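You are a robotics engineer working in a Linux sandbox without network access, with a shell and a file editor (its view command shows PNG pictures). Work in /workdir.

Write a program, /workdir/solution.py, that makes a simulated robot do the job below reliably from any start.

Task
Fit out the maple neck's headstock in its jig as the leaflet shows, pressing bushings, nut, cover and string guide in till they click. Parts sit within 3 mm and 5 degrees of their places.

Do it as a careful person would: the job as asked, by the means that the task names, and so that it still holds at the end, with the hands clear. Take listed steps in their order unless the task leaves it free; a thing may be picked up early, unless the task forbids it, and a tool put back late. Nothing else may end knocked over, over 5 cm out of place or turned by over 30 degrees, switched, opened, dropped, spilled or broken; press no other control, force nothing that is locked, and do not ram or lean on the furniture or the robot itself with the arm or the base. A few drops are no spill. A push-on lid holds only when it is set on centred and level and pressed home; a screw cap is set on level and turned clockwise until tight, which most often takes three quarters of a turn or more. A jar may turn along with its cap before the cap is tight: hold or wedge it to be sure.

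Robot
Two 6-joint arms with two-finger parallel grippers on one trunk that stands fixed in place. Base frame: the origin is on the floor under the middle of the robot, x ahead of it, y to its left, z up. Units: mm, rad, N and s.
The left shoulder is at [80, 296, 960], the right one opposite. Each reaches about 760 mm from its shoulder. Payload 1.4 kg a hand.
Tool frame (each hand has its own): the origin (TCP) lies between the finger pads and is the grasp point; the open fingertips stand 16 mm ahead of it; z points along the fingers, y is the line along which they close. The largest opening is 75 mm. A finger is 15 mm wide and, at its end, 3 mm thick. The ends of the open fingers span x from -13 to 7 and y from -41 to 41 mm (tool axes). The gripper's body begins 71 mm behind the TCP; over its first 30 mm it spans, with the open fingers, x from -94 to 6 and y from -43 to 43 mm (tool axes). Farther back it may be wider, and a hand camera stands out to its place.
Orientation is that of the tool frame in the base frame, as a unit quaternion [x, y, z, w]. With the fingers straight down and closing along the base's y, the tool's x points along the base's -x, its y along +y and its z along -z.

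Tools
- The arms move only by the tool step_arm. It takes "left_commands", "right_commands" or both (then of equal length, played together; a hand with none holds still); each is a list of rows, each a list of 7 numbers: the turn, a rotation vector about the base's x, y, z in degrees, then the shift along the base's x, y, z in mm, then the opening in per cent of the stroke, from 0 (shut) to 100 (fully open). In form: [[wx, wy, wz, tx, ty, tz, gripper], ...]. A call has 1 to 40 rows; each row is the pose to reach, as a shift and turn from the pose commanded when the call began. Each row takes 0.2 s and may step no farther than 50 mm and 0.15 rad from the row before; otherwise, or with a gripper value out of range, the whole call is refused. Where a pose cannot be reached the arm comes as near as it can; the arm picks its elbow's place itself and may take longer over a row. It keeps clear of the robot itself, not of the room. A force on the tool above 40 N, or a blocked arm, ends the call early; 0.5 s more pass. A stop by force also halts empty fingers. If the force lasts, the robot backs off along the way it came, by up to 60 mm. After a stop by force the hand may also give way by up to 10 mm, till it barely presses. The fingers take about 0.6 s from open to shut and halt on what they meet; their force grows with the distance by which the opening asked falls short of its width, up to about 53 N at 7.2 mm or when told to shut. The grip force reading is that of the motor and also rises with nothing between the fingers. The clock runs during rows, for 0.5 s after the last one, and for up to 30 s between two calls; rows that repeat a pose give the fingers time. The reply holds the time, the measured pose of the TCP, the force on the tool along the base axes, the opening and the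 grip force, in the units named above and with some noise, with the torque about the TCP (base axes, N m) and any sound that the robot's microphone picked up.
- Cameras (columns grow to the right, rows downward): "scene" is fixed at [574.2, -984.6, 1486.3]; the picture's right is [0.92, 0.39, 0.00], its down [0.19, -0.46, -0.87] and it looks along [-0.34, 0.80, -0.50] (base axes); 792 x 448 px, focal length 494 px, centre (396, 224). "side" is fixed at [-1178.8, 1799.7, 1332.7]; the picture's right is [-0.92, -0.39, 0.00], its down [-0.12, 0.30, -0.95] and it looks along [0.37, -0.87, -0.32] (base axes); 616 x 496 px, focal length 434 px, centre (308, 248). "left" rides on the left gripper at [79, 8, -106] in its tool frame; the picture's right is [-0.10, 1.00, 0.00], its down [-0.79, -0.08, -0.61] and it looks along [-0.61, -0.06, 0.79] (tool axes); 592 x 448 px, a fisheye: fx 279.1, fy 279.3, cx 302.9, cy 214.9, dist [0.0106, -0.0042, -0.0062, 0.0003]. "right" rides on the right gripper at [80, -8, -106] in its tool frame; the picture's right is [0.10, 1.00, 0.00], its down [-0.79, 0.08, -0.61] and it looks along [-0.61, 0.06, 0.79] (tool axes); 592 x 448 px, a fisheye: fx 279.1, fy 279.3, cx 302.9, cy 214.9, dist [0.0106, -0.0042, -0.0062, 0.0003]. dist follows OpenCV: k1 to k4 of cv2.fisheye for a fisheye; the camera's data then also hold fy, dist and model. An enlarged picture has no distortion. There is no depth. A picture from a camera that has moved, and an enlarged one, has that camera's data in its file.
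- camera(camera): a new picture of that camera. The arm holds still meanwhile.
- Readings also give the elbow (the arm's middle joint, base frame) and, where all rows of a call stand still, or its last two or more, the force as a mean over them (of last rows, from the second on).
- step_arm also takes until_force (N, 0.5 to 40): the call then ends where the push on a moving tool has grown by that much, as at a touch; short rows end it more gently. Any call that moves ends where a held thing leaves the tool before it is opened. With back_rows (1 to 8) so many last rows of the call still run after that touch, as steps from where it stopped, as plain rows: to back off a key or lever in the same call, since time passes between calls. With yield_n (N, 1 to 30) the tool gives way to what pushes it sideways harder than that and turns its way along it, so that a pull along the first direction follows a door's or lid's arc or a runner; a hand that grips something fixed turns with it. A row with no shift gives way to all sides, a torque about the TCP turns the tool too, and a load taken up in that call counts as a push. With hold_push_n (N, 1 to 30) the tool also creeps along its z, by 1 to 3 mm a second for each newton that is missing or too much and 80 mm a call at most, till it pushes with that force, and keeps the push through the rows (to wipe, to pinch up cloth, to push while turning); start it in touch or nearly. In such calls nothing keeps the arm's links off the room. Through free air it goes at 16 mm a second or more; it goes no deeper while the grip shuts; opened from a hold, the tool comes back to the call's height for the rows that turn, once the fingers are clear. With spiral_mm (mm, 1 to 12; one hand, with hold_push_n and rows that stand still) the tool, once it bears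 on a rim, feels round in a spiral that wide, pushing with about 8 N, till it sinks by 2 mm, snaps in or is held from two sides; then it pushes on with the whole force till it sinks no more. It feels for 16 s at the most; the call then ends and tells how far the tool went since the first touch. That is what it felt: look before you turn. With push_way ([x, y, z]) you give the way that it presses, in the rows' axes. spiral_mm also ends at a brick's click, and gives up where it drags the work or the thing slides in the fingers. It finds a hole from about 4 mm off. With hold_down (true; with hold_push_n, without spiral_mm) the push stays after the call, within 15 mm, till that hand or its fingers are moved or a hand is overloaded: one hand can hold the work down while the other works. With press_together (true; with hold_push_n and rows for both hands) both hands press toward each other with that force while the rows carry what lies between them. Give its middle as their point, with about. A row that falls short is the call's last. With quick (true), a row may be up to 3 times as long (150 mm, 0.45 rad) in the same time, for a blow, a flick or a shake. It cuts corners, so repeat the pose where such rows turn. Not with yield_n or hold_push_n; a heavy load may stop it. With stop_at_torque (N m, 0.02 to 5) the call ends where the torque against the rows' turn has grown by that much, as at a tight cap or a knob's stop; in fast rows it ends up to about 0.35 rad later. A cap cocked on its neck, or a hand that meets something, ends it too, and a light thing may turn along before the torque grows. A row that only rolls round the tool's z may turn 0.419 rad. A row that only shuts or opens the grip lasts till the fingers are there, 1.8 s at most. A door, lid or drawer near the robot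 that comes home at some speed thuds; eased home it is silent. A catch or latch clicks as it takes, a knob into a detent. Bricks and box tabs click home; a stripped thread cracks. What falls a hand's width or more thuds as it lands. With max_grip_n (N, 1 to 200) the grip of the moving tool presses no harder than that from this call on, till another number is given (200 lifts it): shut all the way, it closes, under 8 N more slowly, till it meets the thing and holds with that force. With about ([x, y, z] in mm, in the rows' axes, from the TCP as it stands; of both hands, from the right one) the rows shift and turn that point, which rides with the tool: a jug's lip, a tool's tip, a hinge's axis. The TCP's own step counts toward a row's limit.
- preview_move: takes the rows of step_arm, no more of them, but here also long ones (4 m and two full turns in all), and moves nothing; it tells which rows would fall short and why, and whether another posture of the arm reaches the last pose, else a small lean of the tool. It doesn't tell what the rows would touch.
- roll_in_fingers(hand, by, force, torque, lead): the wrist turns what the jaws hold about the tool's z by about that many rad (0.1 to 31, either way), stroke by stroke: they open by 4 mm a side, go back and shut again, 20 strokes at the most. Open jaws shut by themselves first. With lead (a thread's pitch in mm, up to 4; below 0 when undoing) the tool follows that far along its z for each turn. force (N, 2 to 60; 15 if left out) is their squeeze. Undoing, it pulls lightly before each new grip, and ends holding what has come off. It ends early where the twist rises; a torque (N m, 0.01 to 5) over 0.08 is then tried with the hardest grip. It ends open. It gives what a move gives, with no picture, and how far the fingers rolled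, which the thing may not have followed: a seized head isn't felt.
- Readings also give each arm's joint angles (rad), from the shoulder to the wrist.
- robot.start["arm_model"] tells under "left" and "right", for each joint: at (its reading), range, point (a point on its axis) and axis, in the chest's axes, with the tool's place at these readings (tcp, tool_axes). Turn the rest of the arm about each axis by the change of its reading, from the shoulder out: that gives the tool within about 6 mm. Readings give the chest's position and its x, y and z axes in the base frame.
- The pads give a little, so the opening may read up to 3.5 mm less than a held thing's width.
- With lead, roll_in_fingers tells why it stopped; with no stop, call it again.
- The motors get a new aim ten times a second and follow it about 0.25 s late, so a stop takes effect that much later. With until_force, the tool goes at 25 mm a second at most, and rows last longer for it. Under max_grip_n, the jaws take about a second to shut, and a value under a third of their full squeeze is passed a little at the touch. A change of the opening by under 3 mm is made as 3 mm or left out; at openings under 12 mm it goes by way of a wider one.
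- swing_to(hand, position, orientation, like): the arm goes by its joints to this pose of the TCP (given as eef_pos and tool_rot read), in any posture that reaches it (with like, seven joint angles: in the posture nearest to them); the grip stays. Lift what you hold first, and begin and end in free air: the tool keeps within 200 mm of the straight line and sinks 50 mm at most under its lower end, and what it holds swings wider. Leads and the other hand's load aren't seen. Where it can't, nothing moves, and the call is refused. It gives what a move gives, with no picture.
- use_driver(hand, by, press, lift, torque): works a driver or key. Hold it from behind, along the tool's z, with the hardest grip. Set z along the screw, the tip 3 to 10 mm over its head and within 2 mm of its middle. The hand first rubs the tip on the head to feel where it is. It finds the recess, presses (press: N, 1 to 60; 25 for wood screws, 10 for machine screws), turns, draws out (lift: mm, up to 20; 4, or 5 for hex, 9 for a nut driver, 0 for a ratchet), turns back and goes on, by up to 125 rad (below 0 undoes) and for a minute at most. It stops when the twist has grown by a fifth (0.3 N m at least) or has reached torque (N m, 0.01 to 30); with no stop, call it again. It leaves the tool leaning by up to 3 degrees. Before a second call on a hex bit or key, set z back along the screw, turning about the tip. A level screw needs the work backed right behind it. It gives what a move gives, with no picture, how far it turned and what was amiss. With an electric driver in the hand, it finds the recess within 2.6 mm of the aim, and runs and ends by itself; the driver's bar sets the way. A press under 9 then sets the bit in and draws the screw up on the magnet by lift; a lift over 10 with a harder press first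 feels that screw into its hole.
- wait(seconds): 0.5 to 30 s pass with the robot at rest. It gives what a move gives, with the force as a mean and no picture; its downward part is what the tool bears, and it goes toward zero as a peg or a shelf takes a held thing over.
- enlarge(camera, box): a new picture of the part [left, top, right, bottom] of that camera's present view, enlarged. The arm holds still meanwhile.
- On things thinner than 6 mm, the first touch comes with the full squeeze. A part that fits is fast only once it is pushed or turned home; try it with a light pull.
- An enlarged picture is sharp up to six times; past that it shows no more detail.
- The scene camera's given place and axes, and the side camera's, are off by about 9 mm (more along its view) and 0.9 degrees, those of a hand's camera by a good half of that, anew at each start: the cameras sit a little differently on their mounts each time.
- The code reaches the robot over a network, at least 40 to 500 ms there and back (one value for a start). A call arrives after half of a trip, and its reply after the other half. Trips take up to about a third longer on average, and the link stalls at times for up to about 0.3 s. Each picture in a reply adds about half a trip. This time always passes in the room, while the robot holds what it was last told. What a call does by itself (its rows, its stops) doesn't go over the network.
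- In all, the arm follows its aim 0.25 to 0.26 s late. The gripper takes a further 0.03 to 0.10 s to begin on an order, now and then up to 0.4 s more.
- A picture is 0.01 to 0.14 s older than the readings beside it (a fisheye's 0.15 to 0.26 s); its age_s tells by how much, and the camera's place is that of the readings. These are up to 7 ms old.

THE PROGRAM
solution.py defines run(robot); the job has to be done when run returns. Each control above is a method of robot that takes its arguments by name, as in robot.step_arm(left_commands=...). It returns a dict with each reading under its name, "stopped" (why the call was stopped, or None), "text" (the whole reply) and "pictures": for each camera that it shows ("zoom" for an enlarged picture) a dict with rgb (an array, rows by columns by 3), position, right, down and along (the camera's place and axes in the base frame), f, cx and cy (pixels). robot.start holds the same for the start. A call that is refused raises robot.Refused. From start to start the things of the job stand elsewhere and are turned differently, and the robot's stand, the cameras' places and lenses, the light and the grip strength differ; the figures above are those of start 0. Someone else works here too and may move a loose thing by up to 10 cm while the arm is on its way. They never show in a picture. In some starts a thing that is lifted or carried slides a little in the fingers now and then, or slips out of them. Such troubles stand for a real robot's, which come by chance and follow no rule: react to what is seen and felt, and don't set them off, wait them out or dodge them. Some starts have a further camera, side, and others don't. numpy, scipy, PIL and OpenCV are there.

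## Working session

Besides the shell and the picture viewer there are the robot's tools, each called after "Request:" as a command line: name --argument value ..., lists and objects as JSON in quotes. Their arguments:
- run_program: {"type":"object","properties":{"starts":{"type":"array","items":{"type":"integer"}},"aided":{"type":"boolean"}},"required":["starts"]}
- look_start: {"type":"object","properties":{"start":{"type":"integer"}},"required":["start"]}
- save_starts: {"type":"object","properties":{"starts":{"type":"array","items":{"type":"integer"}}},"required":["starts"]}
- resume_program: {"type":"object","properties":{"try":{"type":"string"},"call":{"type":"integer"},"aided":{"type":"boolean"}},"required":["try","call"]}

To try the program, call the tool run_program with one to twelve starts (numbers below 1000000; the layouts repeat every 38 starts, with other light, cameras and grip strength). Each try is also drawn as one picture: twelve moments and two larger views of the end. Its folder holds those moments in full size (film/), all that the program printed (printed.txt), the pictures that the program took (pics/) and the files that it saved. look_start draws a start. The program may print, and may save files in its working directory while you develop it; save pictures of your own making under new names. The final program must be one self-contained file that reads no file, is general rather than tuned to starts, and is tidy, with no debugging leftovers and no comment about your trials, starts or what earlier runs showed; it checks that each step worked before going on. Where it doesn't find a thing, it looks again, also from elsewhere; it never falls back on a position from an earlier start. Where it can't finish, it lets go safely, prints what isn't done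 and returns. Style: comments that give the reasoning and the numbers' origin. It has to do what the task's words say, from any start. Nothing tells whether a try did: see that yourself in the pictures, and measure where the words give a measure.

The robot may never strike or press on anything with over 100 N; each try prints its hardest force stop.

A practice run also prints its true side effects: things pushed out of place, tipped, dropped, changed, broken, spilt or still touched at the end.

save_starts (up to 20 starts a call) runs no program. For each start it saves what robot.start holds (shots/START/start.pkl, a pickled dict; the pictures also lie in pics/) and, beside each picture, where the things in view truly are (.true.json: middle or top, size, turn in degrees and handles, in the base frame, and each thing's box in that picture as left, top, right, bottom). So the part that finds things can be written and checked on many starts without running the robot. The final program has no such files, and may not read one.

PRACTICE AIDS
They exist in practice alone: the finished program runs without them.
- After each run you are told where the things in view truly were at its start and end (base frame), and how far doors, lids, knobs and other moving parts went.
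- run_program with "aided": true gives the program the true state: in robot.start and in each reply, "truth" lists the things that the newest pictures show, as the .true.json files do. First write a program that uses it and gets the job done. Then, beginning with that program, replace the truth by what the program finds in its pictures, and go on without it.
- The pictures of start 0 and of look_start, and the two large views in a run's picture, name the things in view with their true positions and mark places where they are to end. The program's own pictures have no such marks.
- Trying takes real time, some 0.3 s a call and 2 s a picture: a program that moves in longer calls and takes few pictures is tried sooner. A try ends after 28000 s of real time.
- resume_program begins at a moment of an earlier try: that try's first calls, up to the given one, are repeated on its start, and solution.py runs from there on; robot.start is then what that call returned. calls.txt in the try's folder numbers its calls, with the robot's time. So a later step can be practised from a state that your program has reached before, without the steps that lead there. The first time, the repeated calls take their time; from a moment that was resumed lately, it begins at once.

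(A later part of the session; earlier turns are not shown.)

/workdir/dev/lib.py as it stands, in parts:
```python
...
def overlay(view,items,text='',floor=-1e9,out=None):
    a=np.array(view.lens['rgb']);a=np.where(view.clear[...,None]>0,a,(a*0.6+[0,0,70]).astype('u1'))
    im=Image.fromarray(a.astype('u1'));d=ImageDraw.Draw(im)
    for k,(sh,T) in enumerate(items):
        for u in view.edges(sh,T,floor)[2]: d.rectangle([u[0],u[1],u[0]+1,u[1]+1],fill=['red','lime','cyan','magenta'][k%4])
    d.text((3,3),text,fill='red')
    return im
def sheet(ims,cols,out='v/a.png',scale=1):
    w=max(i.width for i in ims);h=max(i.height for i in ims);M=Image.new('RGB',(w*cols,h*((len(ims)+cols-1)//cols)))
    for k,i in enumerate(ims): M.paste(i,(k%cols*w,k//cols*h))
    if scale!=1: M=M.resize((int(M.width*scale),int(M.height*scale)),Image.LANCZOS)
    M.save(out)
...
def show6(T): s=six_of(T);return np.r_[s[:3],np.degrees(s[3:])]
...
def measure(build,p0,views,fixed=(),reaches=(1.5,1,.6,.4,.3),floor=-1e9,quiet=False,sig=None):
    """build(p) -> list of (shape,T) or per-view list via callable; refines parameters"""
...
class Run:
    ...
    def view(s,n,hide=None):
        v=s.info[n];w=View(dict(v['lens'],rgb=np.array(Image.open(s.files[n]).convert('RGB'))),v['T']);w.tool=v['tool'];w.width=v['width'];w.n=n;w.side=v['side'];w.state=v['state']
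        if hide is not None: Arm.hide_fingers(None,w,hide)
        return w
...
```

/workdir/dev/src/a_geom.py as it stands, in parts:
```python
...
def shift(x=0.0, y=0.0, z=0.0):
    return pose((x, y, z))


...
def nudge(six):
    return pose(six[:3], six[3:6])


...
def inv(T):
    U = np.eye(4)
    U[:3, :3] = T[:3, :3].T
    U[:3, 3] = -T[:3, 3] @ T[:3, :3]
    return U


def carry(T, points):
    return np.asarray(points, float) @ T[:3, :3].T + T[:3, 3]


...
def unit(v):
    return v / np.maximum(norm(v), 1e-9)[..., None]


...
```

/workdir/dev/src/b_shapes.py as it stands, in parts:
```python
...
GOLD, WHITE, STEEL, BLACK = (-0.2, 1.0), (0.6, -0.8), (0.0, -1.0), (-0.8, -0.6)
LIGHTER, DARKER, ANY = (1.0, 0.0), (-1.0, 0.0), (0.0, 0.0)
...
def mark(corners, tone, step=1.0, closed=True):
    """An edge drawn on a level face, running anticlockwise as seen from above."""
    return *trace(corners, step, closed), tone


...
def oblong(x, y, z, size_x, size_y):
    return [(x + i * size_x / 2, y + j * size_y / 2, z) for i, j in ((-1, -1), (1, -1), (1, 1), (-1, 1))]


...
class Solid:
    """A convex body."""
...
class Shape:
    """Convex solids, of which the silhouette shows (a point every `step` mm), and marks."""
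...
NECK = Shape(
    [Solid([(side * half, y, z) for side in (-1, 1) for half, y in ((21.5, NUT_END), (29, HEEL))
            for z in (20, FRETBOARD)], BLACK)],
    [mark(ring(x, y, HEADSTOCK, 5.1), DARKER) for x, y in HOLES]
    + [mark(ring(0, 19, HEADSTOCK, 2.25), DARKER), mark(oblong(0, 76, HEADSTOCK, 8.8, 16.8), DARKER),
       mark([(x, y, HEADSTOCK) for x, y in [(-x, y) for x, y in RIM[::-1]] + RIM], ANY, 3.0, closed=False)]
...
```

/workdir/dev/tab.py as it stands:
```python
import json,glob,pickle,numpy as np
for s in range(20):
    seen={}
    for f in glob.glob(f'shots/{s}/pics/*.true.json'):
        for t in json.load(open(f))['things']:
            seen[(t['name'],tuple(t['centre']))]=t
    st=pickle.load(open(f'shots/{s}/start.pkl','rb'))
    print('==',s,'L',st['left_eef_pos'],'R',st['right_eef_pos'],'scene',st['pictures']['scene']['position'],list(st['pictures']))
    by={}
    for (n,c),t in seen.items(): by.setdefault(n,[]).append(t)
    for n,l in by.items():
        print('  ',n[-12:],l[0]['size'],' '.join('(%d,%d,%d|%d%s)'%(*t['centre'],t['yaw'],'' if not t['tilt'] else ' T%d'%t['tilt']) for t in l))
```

```bash
cd /workdir && cat dev/x1.py dev/log.py dev/lib.py dev/t.py
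```

```text
def viewpoint(point,tilt,yaw,back,side=0):
    return hand_at(point,tilt,yaw)@shift(-22,side,-back)
def run(robot):
    cal=Calibration();arms={s:Arm(robot,s,cal) for s in ('right','left')};R_,L_=arms['right'],arms['left']
    R_.swing(R_.angles(hand_at((350,-250,950),5)));L_.swing(L_.angles(hand_at((350,300,950),5)))
    R_.run([R_.q_aim])
    v=R_.hide_fingers(R_.look(),8)
    T,sc=search(NECK,v,[shift(350,-250,740)@spin(z=a) for a in np.arange(-10,10.1,1.)],220,2.0);print(s6(T),sc)
    p=carry(T,(0,20,14));R_.move(viewpoint(p,5,0,150))
    v=R_.hide_fingers(R_.look(around(p,110)),8)
    f=locate(NECK,v,T,p,40,6,(-24,-16,-8,0,8,16,24));print(s6(f.T),f.support,f.count)
    neck=Landmark(cal,NECK,f.T);print(neck.sighted(v,f))
    def sight(arm,mark,pt,tilt,yaw,back,reach=15,heights=(0,),rad=90):
        p=carry(mark.T,pt);G=viewpoint(p,tilt,yaw,back)
        if arm.room(G)<0.05: print('skip',pt,tilt,yaw);return
        arm.move(G);v=arm.hide_fingers(arm.look(around(p,rad)),8)
        f=locate(mark.shape,v,mark.T,p,reach,9 if reach>30 else 3,heights);e=carry(f.T,pt)-p
        print(arm.side,pt,tilt,yaw,'err',e,np.degrees(gap(mark.T,f.T)[3:]),'%.2f'%f.support,f.count,'chi %.1f'%(mark.sighted(v,f) if f.support>.68 else -1),'land',gap(G,v.tool)[:3] if 0 else '')
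    for a in (((0,20,14),25,-45,90),((0,20,14),0,50,80),((0,80,14),30,0,70),((0,100,14),15,80,80),((0,20,14),10,-80,80)): sight(R_,neck,*a)
    R_.move(hand_at((450,-280,920),20));v=R_.hide_fingers(R_.look(),8)
    T,sc=search(JIG,v,[shift(neck.T[0,3]+210,-250,740)@spin(z=a) for a in np.arange(-6,6.1,2.)],180,2.0);print('jig',s6(T),sc)
    jig=Landmark(cal,JIG,T,1.0)
    for a in ((20,0,90),(35,-35,80),(30,40,80),(30,0,50),(10,0,70)): sight(R_,jig,(0,0,22),*a,rad=75)
    print('jig',s6(jig.T),'neck',s6(neck.T))
    sight(L_,neck,(0,500,26),5,0,150,45,(-24,-16,-8,0,8,16,24),120)
    for a in (((0,500,26),25,-45,90),((0,480,26),0,50,80),((0,430,26),30,0,70),((0,480,26),10,-80,80),((0,280,26),20,-40,80),((0,260,26),30,0,70)): sight(L_,neck,*a)
    for s in arms: print(s,(cal.value[s]*np.r_[[1000]*18,1,1,1,1e3,1e3,1e3,1,1,1,1e3,1e3,1e3]).reshape(5,6).round(1).tolist())
    print([round(float(norm(s[1]())),1) for s in cal.sightings])
    def shots(arm,p,rad,views):
        for t,y,b in views:
            G=viewpoint(p,t,y,b)
            if arm.room(G)<0.05: continue
            H=arm.tool();H[2,3]=max(H[2,3],860);G2=G.copy();G2[2,3]=max(G2[2,3],860)
            arm.move(H,G2,G);v=arm.look(around(p,rad));_LOG.setdefault('shots',[]).append((v.n,p))
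    for a in arms.values():
        a.move(hand_at((neck.T[0,3]+30,(-380 if a is R_ else 380),900),0))
        for w in (75,40,8):
            a.grip(w);a.run([a.q_aim]*2)
            if w>30:
                for s in (-1,1): a.look(around(carry(a.tool(),(0,s*(w/2+3),-3)),32))
            else: a.look(around(carry(a.tool(),(0,0,-3)),32))
        a.grip(75)
    tr={t['name']:np.array(t['centre'],float) for t in robot.start['truth']}
    vs=[(0,0,70),(35,0,60),(30,50,60),(30,-50,60),(10,90,70)]
    shots(L_,(tr['white string nut']+tr['silver string guide'])/2,40,vs)
    shots(L_,tr['truss rod cover']+[0,20,0],42,vs)
    shots(L_,tr['truss rod cover']+[0,110,0],40,vs[:4])
    shots(L_,carry(jig.T,(0,538,35)),60,[(15,0,90),(30,0,70),(30,50,80),(30,-50,80)])
    L_.move(hand_at((350,380,900),0))
    shots(R_,carry(neck.T,(0,112,24)),35,[(0,0,60),(30,0,60),(30,50,60),(30,-50,60),(0,90,60),(0,-80,60)])
    _LOG['cal']=cal.value;_LOG['mount']={s:a.camera_mount() for s,a in arms.items()};_LOG['neck']=neck.T;_LOG['jig']=jig.T

# ======================= development only
import pickle as _pk, time as _time
_LOG={'calls':[],'views':[],'notes':[]}
class _Rec:
    def __init__(s,r): s._r=r;s.start=r.start;s.Refused=r.Refused;s.n=0
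    def __getattr__(s,name):
        def f(**kw):
            s.n+=1;_LOG['n']=s.n
            try: r=getattr(s._r,name)(**kw)
            except Exception as e:
                _LOG['calls'].append((name,kw,{'error':str(e)}));raise
            _LOG['calls'].append((name,kw,{k:(v if k!='pictures' else {c:{a:b for a,b in p.items() if a!='rgb'} for c,p in v.items()}) for k,v in r.items()}))
            if name=='step_arm' and _LOG.get('talk',1):
                t=[l for l in r['text'].split('\n') if not l.startswith(('time_s','left_','right_','chest ','left joints','right joints'))]
                if t: print('   #%d'%s.n,' | '.join(t)[:400])
            return r
        return f
_look=Arm.look
def _look2(self,*a,**k):
    v=_look(self,*a,**k);v.n=_LOG['n']
    _LOG['views'].append(dict(n=v.n,side=self.side,T=v.T,tool=v.tool,width=v.width,state=v.state,lens={a:b for a,b in v.lens.items() if a!='rgb'}))
    return v
Arm.look=_look2
_Fit=Fit.__init__
def _Fit2(self,shape,views,T,*a,**k):
    _Fit(self,shape,views,T,*a,**k)
    name=[n for n,s in globals().items() if s is shape]
    _LOG['notes'].append(dict(kind='fit',shape=name[0] if name else '?',views=[getattr(v,'n',0) for v in views],T0=T,T=self.T,support=self.support,count=self.count,a=a,k=k))
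Fit.__init__=_Fit2
np.set_printoptions(precision=2,suppress=True,linewidth=200)
def s6(T): s=six_of(T);return np.r_[s[:3],np.degrees(s[3:])]
_run=run
def run(robot):
    t0=_time.time();rec=_Rec(robot)
    try: _run(rec)
    finally:
        _LOG['start']={k:(v if k!='pictures' else {c:{a:b for a,b in p.items() if a!='rgb'} for c,p in v.items()}) for k,v in robot.start.items()}
        _pk.dump(_LOG,open('log.pkl','wb'));print('calls',rec.n,'pics',len(_LOG['views']),'real %.0f s cpu %.0f s'%(_time.time()-t0,_time.process_time()))
import sys,glob,pickle,os,json,time
from PIL import Image,ImageDraw
for _f in sorted(glob.glob('/workdir/dev/src/*.py')): exec(compile(open(_f).read(),_f,'exec'))
np.set_printoptions(precision=2,suppress=True,linewidth=170)
def overlay(view,items,text='',floor=-1e9,out=None):
    a=np.array(view.lens['rgb']);a=np.where(view.clear[...,None]>0,a,(a*0.6+[0,0,70]).astype('u1'))
    im=Image.fromarray(a.astype('u1'));d=ImageDraw.Draw(im)
    for k,(sh,T) in enumerate(items):
        for u in view.edges(sh,T,floor)[2]: d.rectangle([u[0],u[1],u[0]+1,u[1]+1],fill=['red','lime','cyan','magenta'][k%4])
    d.text((3,3),text,fill='red')
    return im
def sheet(ims,cols,out='v/a.png',scale=1):
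    w=max(i.width for i in ims);h=max(i.height for i in ims);M=Image.new('RGB',(w*cols,h*((len(ims)+cols-1)//cols)))
    for k,i in enumerate(ims): M.paste(i,(k%cols*w,k//cols*h))
    if scale!=1: M=M.resize((int(M.width*scale),int(M.height*scale)),Image.LANCZOS)
    M.save(out)
def sfm_views():
    st,V,X=pickle.load(open('/workdir/dev/sfm3.pkl','rb'));Q,t,s=pickle.load(open('/workdir/dev/align.pkl','rb'))
    for v in V:
        T=np.eye(4);T[:3,3]=s*Q@v['P']+t;T[:3,:3]=Q@v['Rt'];v['T']=T
    return st,V
def camT(c):
    T=np.eye(4);T[:3,:3]=Rotation.from_matrix(np.array([c['right'],c['down'],c['along']]).T).as_matrix();T[:3,3]=c['position'];return T
def show6(T): s=six_of(T);return np.r_[s[:3],np.degrees(s[3:])]
from scipy.optimize import least_squares
from scipy.spatial import cKDTree
def measure(build,p0,views,fixed=(),reaches=(1.5,1,.6,.4,.3),floor=-1e9,quiet=False,sig=None):
    """build(p) -> list of (shape,T) or per-view list via callable; refines parameters"""
    names=[k for k in p0 if k not in fixed];x=np.array([p0[k] for k in names],float);x00=x.copy()
    P=lambda x:type('P',(),{**p0,**dict(zip(names,x))})
    def contours(x):
        items=build(P(x));out=[]
        for i,v in enumerate(views):
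            it=items(i) if callable(items) else items
            e=[(v.edges(sh,T,floor),T) for sh,T in it]
            out.append((np.vstack([a[2] for a,T in e]),np.vstack([a[3] for a,T in e]),np.vstack([a[1] for a,T in e]),np.concatenate([v.lens['f']/carry(inv(v.T)@T,a[0])[:,2] for a,T in e])))
        return out
    for rg in reaches:
        M=[]
        for v,(px,n,tone,sc) in zip(views,contours(x)):
            if len(px)<3: M.append(None);continue
            d,s=find_edges(v,px,n,tone,np.maximum(rg*sc,2));ok=s>0.06
            M.append((px[ok]+d[ok,None]*n[ok],px[ok],n[ok],sc[ok]))
        def res(x):
            r=[]
            for m,(px,n,tone,sc) in zip(M,contours(x)):
                if m is None or not len(m[0]): continue
                j=cKDTree(np.c_[px,n*8]).query(np.c_[m[1],m[2]*8])[1]
                nn=unit(n[j]+m[2]);r.append(((m[0]-px[j])*nn).sum(1)/m[3]*np.minimum(1,m[3]/5))
            return np.concatenate(r)
        r0=res(x);J=np.array([np.clip((res(x+0.05*e)-res(x-0.05*e))/0.1,-30,30) for e in np.eye(len(x))]).T;dx=np.zeros(len(x))
        for _ in range(10):
            w=1/(1+((r0+J@dx)/(rg/3))**2)**2;H=J.T@(J*w[:,None])+0.05*np.eye(len(x));dx=-np.linalg.solve(H,J.T@(r0*w)+0.05*(x-x00))
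        x=x+dx
    sd=np.sqrt(np.diag(np.linalg.inv(H)))*0.15
    if not quiet: print(len(r0),'pts med %.3f'%np.median(np.abs(r0+J@dx)),' '.join('%s=%.2f%s'%(k,v,'(%.1f)'%s if s>0.1 else '') for k,v,s in zip(names,x,sd)))
    return P(x)
def crop(view,items,P,mm,out=440,floor=-1e9,text=''):
    u=view.project(np.array(P,float));h=mm*view.lens['f']/norm(view.T[:3,3]-P)
    im=Image.fromarray(view.lens['rgb']).transform((out,out),Image.EXTENT,(u[0]-h+.5,u[1]-h+.5,u[0]+h+.5,u[1]+h+.5),Image.BICUBIC);d=ImageDraw.Draw(im)
    for k,(sh,T) in enumerate(items):
        for q in (view.edges(sh,T,floor)[2]-u+h)*out/2/h: d.rectangle([q[0]-.5,q[1]-.5,q[0]+.5,q[1]+.5],fill=['red','lime','cyan','magenta'][k%4])
    d.text((2,2),text,fill='red');return im
class Run:
    def __init__(s,n):
        s.dir=n if os.path.isdir(str(n)) else sorted(glob.glob('/workdir/runs/%03d_*'%int(n)))[0]
        s.log=pickle.load(open(s.dir+'/log.pkl','rb'))
        fs=[f for f in sorted(glob.glob(s.dir+'/pics/*.png'),key=lambda f:int(os.path.basename(f).split('_')[0])) if not os.path.basename(f).startswith('000_')]
        s.info={v['n']:v for v in s.log['views']};s.files={}
        js=[json.load(open(f[:-3]+'json')) for f in fs];k=0
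        for v in s.log['views']:
            if k<len(fs): s.files[v['n']]=fs[k];k+=1
    def view(s,n,hide=None):
        v=s.info[n];w=View(dict(v['lens'],rgb=np.array(Image.open(s.files[n]).convert('RGB'))),v['T']);w.tool=v['tool'];w.width=v['width'];w.n=n;w.side=v['side'];w.state=v['state']
        if hide is not None: Arm.hide_fingers(None,w,hide)
        return w
    def fits(s,lo=0,hi=1e9): return [f for f in s.log['notes'] if f['kind']=='fit' and lo<=f['views'][-1]<=hi]
    def show(s,lo,hi,cols=4,scale=.75,hide=1.5,out='v/a.png'):
        ims=[]
        for n in s.info:
            if lo<=n<=hi:
                fs=[f for f in s.fits(n,n) if f['shape']!='?']
                best={}
                for f in fs: best[f['shape'],tuple((f['T'][:2,3]/15).round())]=f
                ims.append(overlay(s.view(n,hide),[(globals()[f['shape']],f['T']) for f in best.values()],'%d '%n+' '.join('%s %.2f/%d'%(f['shape'],f['support'],f['count']) for f in best.values())))
        sheet(ims,cols,out,scale)
exec(open('dev/lib.py').read())
r=Run('runs/014_start15');S=dict(r.log['shots']);ims=[]
def go(shape,p0,ns,P,z,floor,mm,yaws=(0,),fixed=(),reach=12):
    vs=[r.view(n) for n in ns];sh=shape(type('P',(),p0))
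    p=dict(p0,a=0)
    for i,v in enumerate(vs):
        T,sc=search(sh,v,[shift(P[0],P[1],z)@spin(z=a) for a in yaws],reach,.5,floor);p['x%d'%i],p['y%d'%i]=T[:2,3];p['a']=yaw_of(T);print('  ',ns[i],T[:2,3],'%.2f'%sc)
    def b(p):
        s=shape(p);return lambda i:[(s,shift(getattr(p,'x%d'%i),getattr(p,'y%d'%i),z)@spin(z=p.a))]
    p=measure(b,p,vs,floor=floor,fixed=fixed+(('a',) if len(yaws)==1 else ()),reaches=(1.2,.8,.5,.4,.3))
    for i,v in enumerate(vs): ims.append(crop(v,b(p)(i),[p.x0,p.y0,z+8],mm,440,floor))
go(lambda p:Shape([Solid(block((-p.L/2,-p.W/2,0),(p.L/2,p.W/2,p.H),p.r),WHITE)],step=.5),dict(L=43,W=6,H=11,r=.7),(70,72,74,76),(431,34),752,751,26,np.arange(-4,4.1,1))
go(lambda p:Shape([Solid(lathe((p.R,p.z1),(p.R,p.z2),(p.rt,19)),ANY),Solid(lathe((p.rn,8),(p.rn,p.z1+.5)),ANY)],[mark(ring(0,0,19,p.rt),ANY,.4)],step=.4),dict(R=6,z1=12.5,z2=17.5,rt=4.5,rn=3.5),(70,72,74,76),(431,70),744,752,12)
go(lambda p:Shape([Solid(block((-p.L/2,-p.W/2,p.z0),(p.L/2,p.W/2,p.H),p.r),BLACK)],step=.5),dict(L=24,W=30,H=11,z0=7,r=.8),(78,80,82,84),(431,112),748,752,24,np.arange(-4,4.1,1),fixed=('H',))
go(lambda p:Shape(colour_all(GOLD,lathe((p.R,p.z1),(p.R,p.H-p.c),(p.R-p.c,p.H)),lathe((p.rs-p.c2,0),(p.rs,p.c2),(p.rs,p.z1+.5))),step=.4),dict(R=7,z1=6,H=11,c=.6,rs=4.8,c2=.3),(86,88,90,92),(431,236),752,751,12,reach=8)
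sheet(ims,4)
```

View /workdir/start0/pics/000_scene.png

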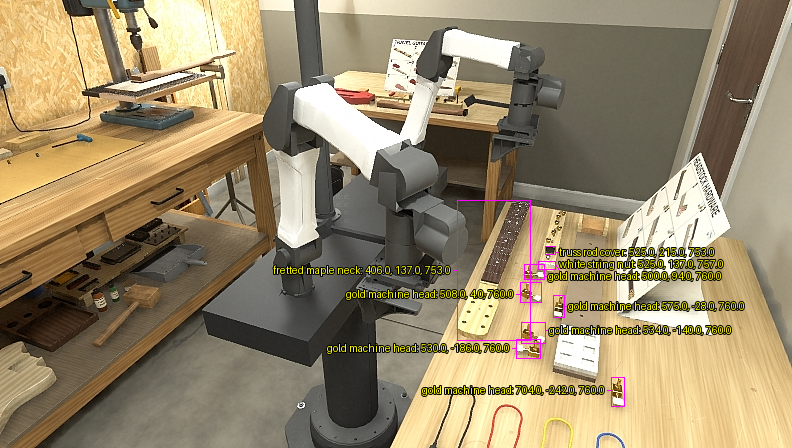

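```bash
cd /workdir && cat > dev/t.py <<'E'
exec(open('dev/lib.py').read())
r=Run('runs/014_start15')
print([(n,v['side'],round(v['width'],1)) for n,v in r.info.items()])
ns=[n for n in r.info if 38<=n<=69]
sheet([overlay(r.view(n),[],str(n)) for n in ns][-10:],5,scale=.65)
E
python3 dev/t.py
```

```text
[(4, 'right', 74.9), (6, 'right', 74.9), (8, 'right', 74.9), (10, 'right', 74.9), (12, 'right', 74.9), (14, 'right', 74.9), (16, 'right', 74.9), (18, 'right', 74.9), (20, 'right', 74.9), (22, 'right', 74.9), (24, 'right', 74.9), (26, 'right', 74.9), (28, 'right', 74.9), (30, 'left', 74.9), (32, 'left', 74.9), (34, 'left', 74.9), (36, 'left', 74.9), (38, 'left', 74.9), (40, 'left', 74.9), (42, 'left', 74.9), (46, 'right', 74.9), (47, 'right', 74.9), (50, 'right', 40.1), (51, 'right', 40.1), (54, 'right', 7.9), (59, 'left', 74.9), (60, 'left', 74.9), (63, 'left', 40.1), (64, 'left', 40.1), (67, 'left', 7.9), (70, 'left', 74.9), (72, 'left', 74.9), (74, 'left', 74.9), (76, 'left', 74.9), (78, 'left', 74.9), (80, 'left', 74.9), (82, 'left', 74.9), (84, 'left', 74.9), (86, 'left', 74.9), (88, 'left', 74.9), (90, 'left', 74.9), (92, 'left', 74.9), (94, 'left', 74.9), (96, 'left', 74.9), (98, 'left', 74.9), (100, 'left', 74.9), (103, 'right', 74.9), (105, 'right', 74.9), (107, 'right', 74.9), (109, 'right', 74.9), (111, 'right', 74.9), (113, 'right', 74.9)]
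```

View /workdir/v/a.png

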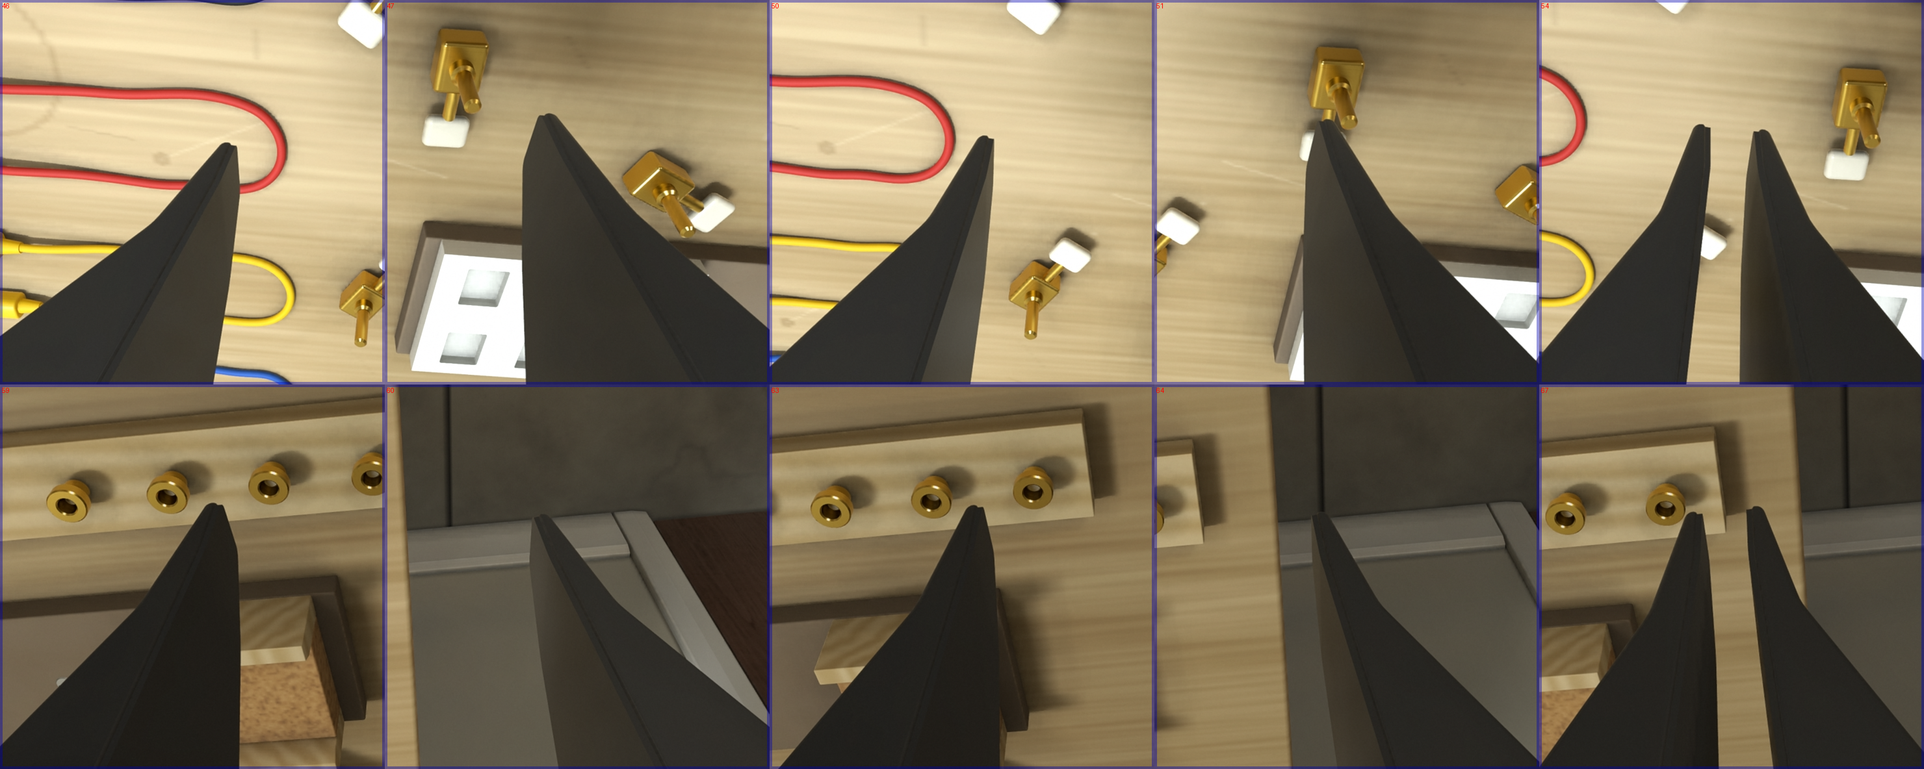

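```bash
cd /workdir && cat > dev/t.py <<'E'
exec(open('dev/lib.py').read())
ims=[];VS=[];grp=[]
for g,(d,side) in enumerate([(d,s) for d in ('runs/014_start15','runs/014_start5') for s in ('right','left')]):
    r=Run(d);S=dict(r.log['shots'])
    ns=[n for n,v in r.info.items() if v['side']==side and n>43 and n not in S]
    for n in ns:
        v=r.view(n);v.T=r.log['mount'][side];VS.append(v);grp.append(g)
    print(d,side,ns,show6(r.log['mount'][side]))
def finger(p,s):
    sec=lambda z,xa,xb,ya,yb:[(x,s*y,z) for x in (xa,xb) for y in (ya,yb)]
    a=sec(16,p.xa0,p.xb0,0,p.t0);b=sec(p.zk,p.xa1,p.xb1,p.i1,p.t1);c=sec(-45,p.xa2,p.xb2,p.i2,p.t2)
    return [np.array(a+b),np.array(b+c)]
def build(p):
    def it(i):
        w=VS[i].width;g=grp[i]
        T=nudge(np.r_[[getattr(p,'%s%d'%(k,g)) for k in 'xyz'],0,0,getattr(p,'r%d'%g)/40])
        return [(Shape([Solid(q+(0,s*w/2,0),DARKER) for s in (-1,1) for q in finger(p,s)],step=.7),T)]
    return it
p0=dict(xa0=-5,xb0=6,t0=3,zk=-8,xa1=-20,xb1=6,i1=0,t1=8,xa2=-50,xb2=6,i2=0,t2=22)
for g in range(4): p0.update({'%s%d'%(k,g):0 for k in 'xyzr'})
P=type('P',(),p0);b=build(P)
sheet([overlay(v,b(i),str(v.n)) for i,v in enumerate(VS)][:10],5,scale=.65)
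E
python3 dev/t.py
```

```text
runs/014_start15 right [46, 47, 50, 51, 54] [ 70.58 -11.98 -98.29 -30.42 -26.75  80.49]
runs/014_start15 left [59, 60, 63, 64, 67] [  84.57    7.21 -107.44  -28.95  -31.2    91.33]
runs/014_start5 right [46, 47, 50, 51, 54] [  73.32   -5.39 -103.09  -31.17  -27.81   80.85]
runs/014_start5 left [59, 60, 63, 64, 67] [  72.85   10.4  -108.59  -28.83  -31.81   92.13]
```

View /workdir/v/a.png

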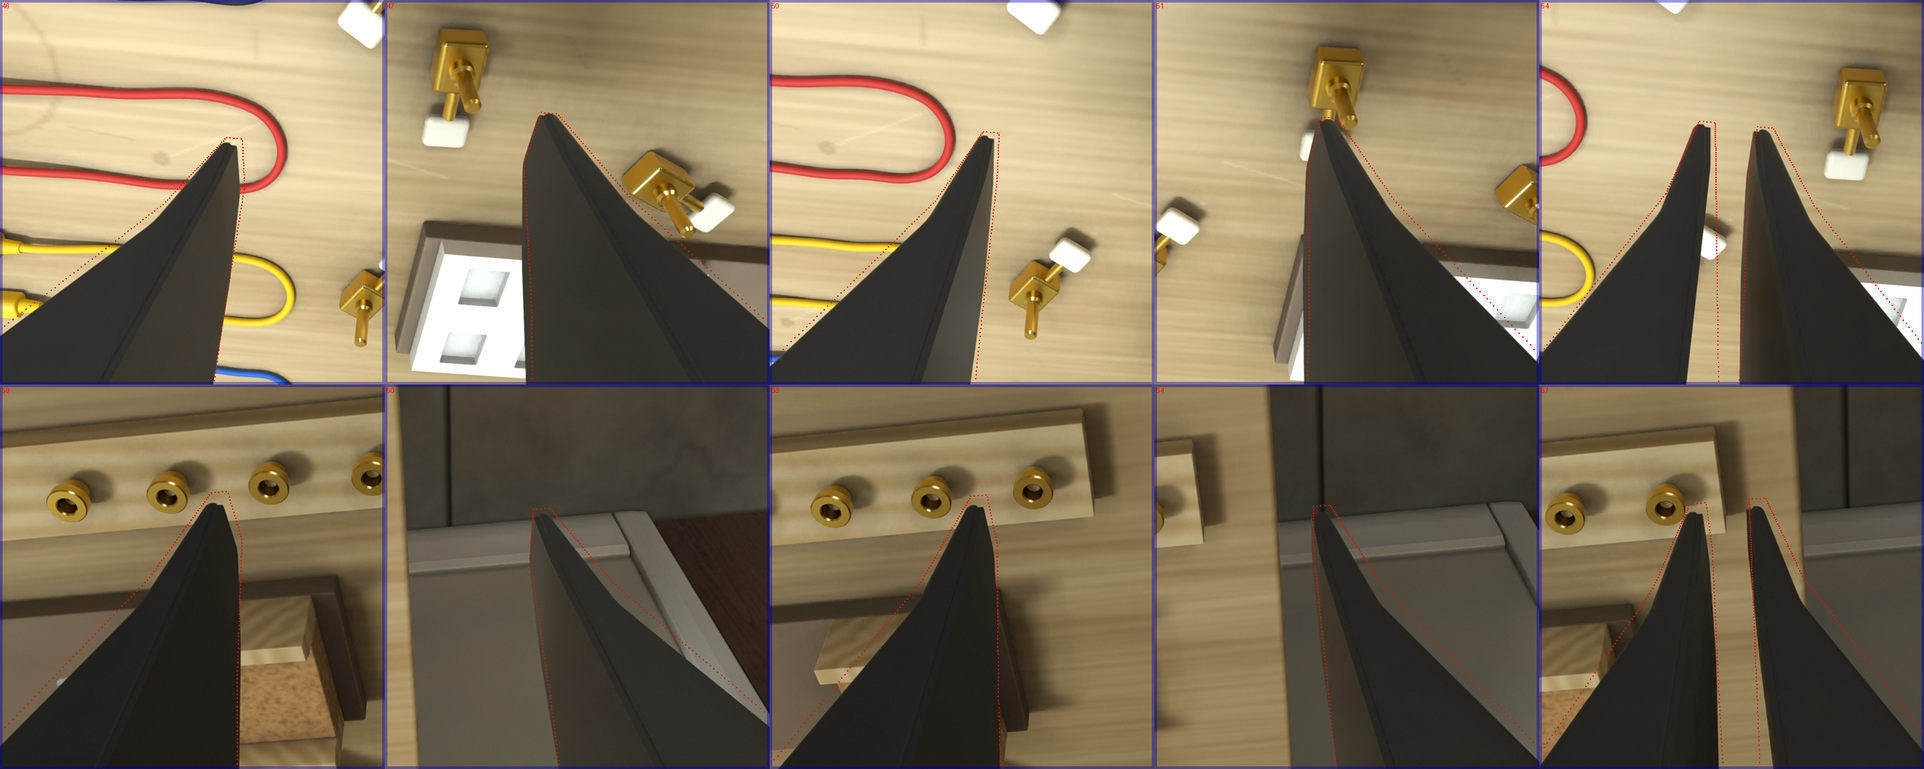

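```bash
cd /workdir && python3 - <<'E'
s=open('dev/t.py').read()
s=s[:s.index("P=type('P'")]
s+='''
p0.update(xb0=5,xb1=5,t0=2.5,t1=7,t2=24,i2=1.5,i1=.3)
t=time.time()
P=measure(build,p0,VS,reaches=(2.5,2,1.5,1,.6,.4,.3));b=build(P);print(time.time()-t)
sheet([overlay(v,b(i),str(v.n)) for i,v in enumerate(VS)][:10],5,scale=.65)
'''
open('dev/t.py','w').write(s)
E
python3 dev/t.py | tail -2
```

```text
3667 pts med 0.051 xa0=-6.34(0.2) xb0=6.87(0.2) t0=2.78 zk=-10.74(0.1) xa1=-27.18(0.2) xb1=6.72(0.2) i1=0.45 t1=7.59 xa2=-50.06(0.7) xb2=6.96(0.2) i2=2.48 t2=21.62 x0=-0.89(0.2) y0=-0.74 z0=-1.11 r0=-0.54 x1=-1.10(0.2) y1=-0.57 z1=-2.22 r1=-0.55 x2=-1.34(0.2) y2=-0.09 z2=-2.01 r2=-0.31 x3=-0.78(0.2) y3=0.50 z3=-1.44 r3=0.18
19.590073108673096
```

View /workdir/v/a.png

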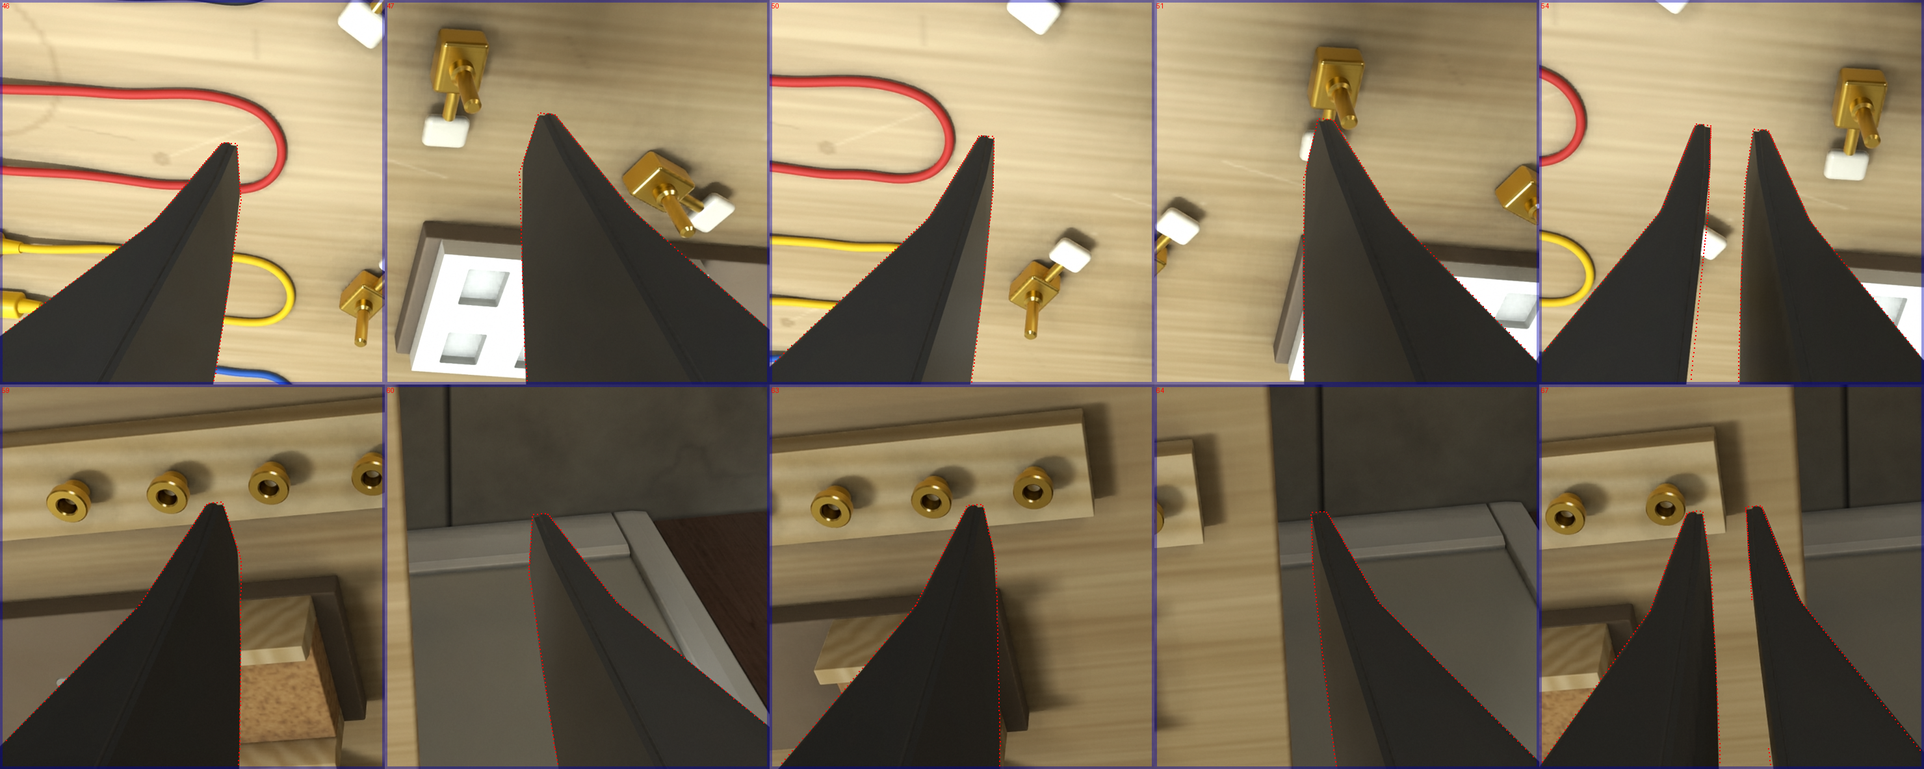

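```bash
cd /workdir && cat > dev/t.py <<'E'
exec(open('dev/lib.py').read())
r=Run('runs/014_start15')
sheet([overlay(r.view(n),[(NECK,r.log['neck'])] if n>101 else [],str(n)) for n in (103,105,107,109,111,113,94,98)],4,scale=.8)
E
python3 dev/t.py
```

```text
(no output)
```

View /workdir/v/a.png

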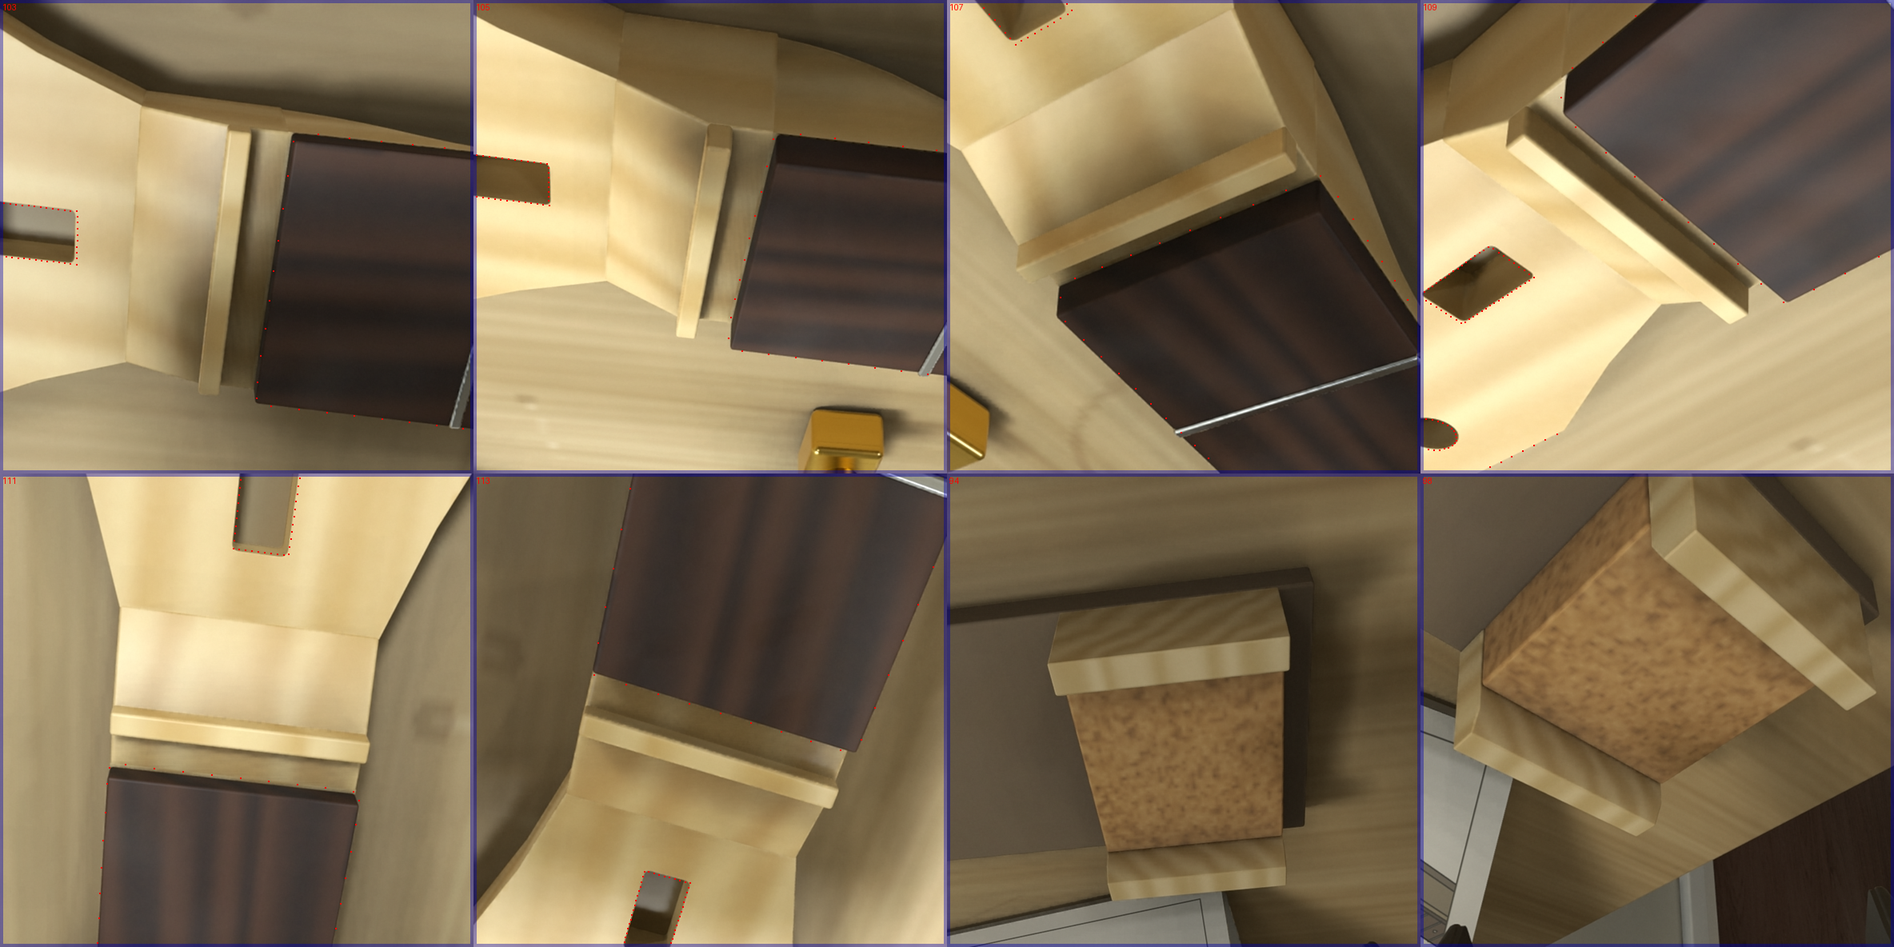

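```bash
cd /workdir && cat > dev/t.py <<'E'
exec(open('dev/lib.py').read())
r=Run('runs/014_start15');ns=(103,105,107,109,111,113);vs=[r.view(n) for n in ns];N=r.log['neck']
def b(p):
    sh=Shape([Solid([(s*h,y,z) for s in(-1,1) for h,y in((p.hw,p.ye),(p.hw+.0163*60,178)) for z in(p.zf,p.zt)],BLACK)],[mark(oblong(0,(p.y0+p.y1)/2,p.zr,2*p.hr,p.y1-p.y0),ANY,.7),mark([(-22,p.yr,14),(22,p.yr,14)],ANY,closed=False),mark(oblong(0,p.ys,14,p.sw,p.sl),DARKER,.5)],step=.7)
    return lambda i:[(sh,N@shift(getattr(p,'dx%d'%i),getattr(p,'dy%d'%i)))]
p0=dict(hw=21.5,ye=118,zf=20,zt=26,y0=108.2,y1=111.3,zr=25.5,hr=21.5,yr=95,ys=76,sw=8.8,sl=16.8)
for i in range(6): p0['dx%d'%i]=p0['dy%d'%i]=0
P=measure(b,p0,vs,reaches=(1,.8,.6,.4,.3))
ims=[overlay(v,b(P)(i)) for i,v in enumerate(vs)]
vs=[r.view(n) for n in (94,96,98,100)];J=r.log['jig']
def tri(*obs):
    A=np.zeros((3,3));B=np.zeros(3)
    for v,(u,w) in obs:
        d=unit(v.T[:3,:3]@np.array([(u+.5-v.lens['cx'])/v.lens['f'],(w+.5-v.lens['cy'])/v.lens['f'],1]));M=np.eye(3)-np.outer(d,d);A+=M;B+=M@v.T[:3,3]
    return carry(inv(J),np.linalg.solve(A,B))
f=lambda x,y,k:((x/.8-592*k),(y/.8-592))
for name,a,c in [('cheek far in, -y',(1055,694),(1667,562)),('cheek far out -y',(1048,663),(1696,530)),('cheek far in +y',(1289,669),(1847,709)),('near out -y',(1110,898),(1455,750)),('near out +y',(1285,884),(1638,835)),('cork near +y',(1281,836),(1660,783)),('cork near -y',(1107,852),(1484,683))]:
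    print(name,tri((vs[0],f(*a,2)),(vs[2],f(*c,3))))
sheet(ims,3,scale=.9)
E
python3 dev/t.py; python3 dev/tab.py 2>/dev/null | head -40
```

```text
2183 pts med 0.030 hw=21.49 ye=118.11(0.2) zf=20.48 zt=26.02 y0=108.12(0.2) y1=111.57(0.2) zr=24.63 hr=21.47 yr=94.30(0.2) ys=76.20(0.2) sw=8.80 sl=16.60 dx0=-0.18 dy0=-0.55(0.2) dx1=-0.14 dy1=0.17(0.2) dx2=0.53 dy2=-0.36(0.2) dx3=-0.09 dy3=0.21(0.2) dx4=0.01 dy4=0.19(0.2) dx5=0.03 dy5=0.16(0.2)
cheek far in, -y [-31.82 508.06  42.47]
cheek far out -y [-38.98 508.11  41.05]
cheek far in +y [-31.14 567.79  41.24]
near out -y [ 39.05 507.54  42.63]
near out +y [ 39.93 567.4   41.98]
cork near +y [ 29.87 567.31  29.33]
cork near -y [ 28.92 507.95  29.73]
== 0 L [347.3, 240.8, 1007.5] R [291.6, -410.6, 969.8] scene [ 574.2 -984.6 1486.3] ['scene', 'right', 'left', 'side']
   d maple neck [646.0, 72.0, 27.0] (406,137,753|-90)
   machine head [18.0, 48.0, 40.0] (500,94,760|-75) (508,4,760|-113) (575,-28,760|179) (534,-140,760|-105) (704,-242,760|-175) (530,-186,760|97)
   gold bushing [14.0, 14.0, 11.0] (537,444,757|-85) (525,413,757|-90) (525,376,757|-90) (535,343,757|-84) (523,311,757|-77) (514,262,757|-92)
   ss rod cover [30.0, 24.0, 11.0] (525,215,753|-90)
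   string guide [12.0, 12.0, 19.0] (525,173,753|-90)
   e string nut [6.0, 43.0, 11.0] (525,137,757|-90)
== 1 L [310.2, 131.0, 971.8] R [299.0, -147.8, 971.3] scene [-1274.6 -1134.3  2064.6] ['scene', 'right', 'left', 'side']
   d maple neck [646.0, 72.0, 27.0] (375,-33,753|-88)
   machine head [18.0, 48.0, 40.0] (459,-73,760|143) (493,-153,760|-99) (466,-207,760|-97) (499,-258,760|-122) (639,-431,760|34) (481,-359,760|-99)
   gold bushing [14.0, 14.0, 11.0] (465,310,757|-96) (464,259,757|-92) (483,220,757|16) (475,189,757|-90) (463,145,757|-84) (475,115,757|-90)
   ss rod cover [30.0, 24.0, 11.0] (475,65,753|-90)
   string guide [12.0, 12.0, 19.0] (475,23,753|-90)
== 2 L [254.0, 468.7, 1008.7] R [268.8, -453.7, 1004.1] scene [-1374.5 -1126.7  1922.6] ['scene', 'right', 'left', 'side']
   d maple neck [646.0, 72.0, 27.0] (417,-57,753|-92)
   machine head [18.0, 48.0, 40.0] (565,137,760|175) (543,-101,760|167) (512,-13,760|-131) (555,-394,760|-144) (543,-184,760|16) (536,-269,760|109)
   gold bushing [14.0, 14.0, 11.0] (511,359,757|-85) (531,308,757|-77) (526,269,757|-88) (525,239,757|-90) (535,207,757|-81) (528,157,757|-87)
   ss rod cover [30.0, 24.0, 11.0] (525,115,753|-90)
   string guide [12.0, 12.0, 19.0] (525,73,753|-90)
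   e string nut [6.0, 43.0, 11.0] (525,37,757|-90)
== 3 L [261.9, 463.8, 969.0] R [309.7, -124.2, 972.3] scene [ 871.8  427.2 2165.1] ['scene', 'right', 'left', 'side']
   d maple neck [646.0, 72.0, 27.0] (415,17,753|-91)
   machine head [18.0, 48.0, 40.0] (540,-34,760|-6) (502,-92,760|-88) (507,-156,760|-99) (531,-198,760|-89) (550,-254,760|-53) (515,-380,760|90)
   gold bushing [14.0, 14.0, 11.0] (512,362,757|-92) (523,326,757|-98) (530,295,757|-95) (525,239,757|-89) (514,202,757|-96) (533,168,757|-83)
   ss rod cover [30.0, 24.0, 11.0] (525,115,753|-90)
   string guide [12.0, 12.0, 19.0] (525,73,753|-90)
   e string nut [6.0, 43.0, 11.0] (525,37,757|-90)
== 4 L [295.9, 150.9, 970.6] R [268.7, -57.1, 971.9] scene [ 675.  1060.4 2096.7] ['scene', 'right', 'left', 'side']
   d maple neck [646.0, 72.0, 27.0] (380,52,753|-90)
   machine head [18.0, 48.0, 40.0] (493,11,760|142) (469,-43,760|-100) (463,-97,760|-88) (312,-87,760|175) (419,-328,760|145) (474,-198,760|96)
   gold bushing [14.0, 14.0, 11.0] (483,404,757|-85) (476,371,757|-101) (483,320,757|-92) (475,289,757|-90) (487,255,757|-93) (475,215,757|-90)
   ss rod cover [30.0, 24.0, 11.0] (475,165,753|-90)
   string guide [12.0, 12.0, 19.0] (475,123,753|-90)
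   e string nut [6.0, 43.0, 11.0] (475,87,757|-90)
== 5 L [302.3, 141.5, 972.0] R [306.4, -129.1, 971.7] scene [-1016.2 -1223.9  2065.6] ['scene', 'right', 'left', 'side']
   d maple neck [646.0, 72.0, 27.0] (307,2,753|-90)
   machine head [18.0, 48.0, 40.0] (445,-334,760|-18) (453,-18,760|96) (395,-259,760|-86) (392,-187,760|165) (401,-122,760|-62) (469,-120,760|-167)
   gold bushing [14.0, 14.0, 11.0] (430,362,757|-78) (430,326,757|-86) (418,292,757|-94) (418,246,757|-94) (419,209,757|-96) (415,155,757|-96)
   ss rod cover [30.0, 24.0, 11.0] (425,115,753|-90)
   string guide [12.0, 12.0, 19.0] (425,73,753|-90)
```

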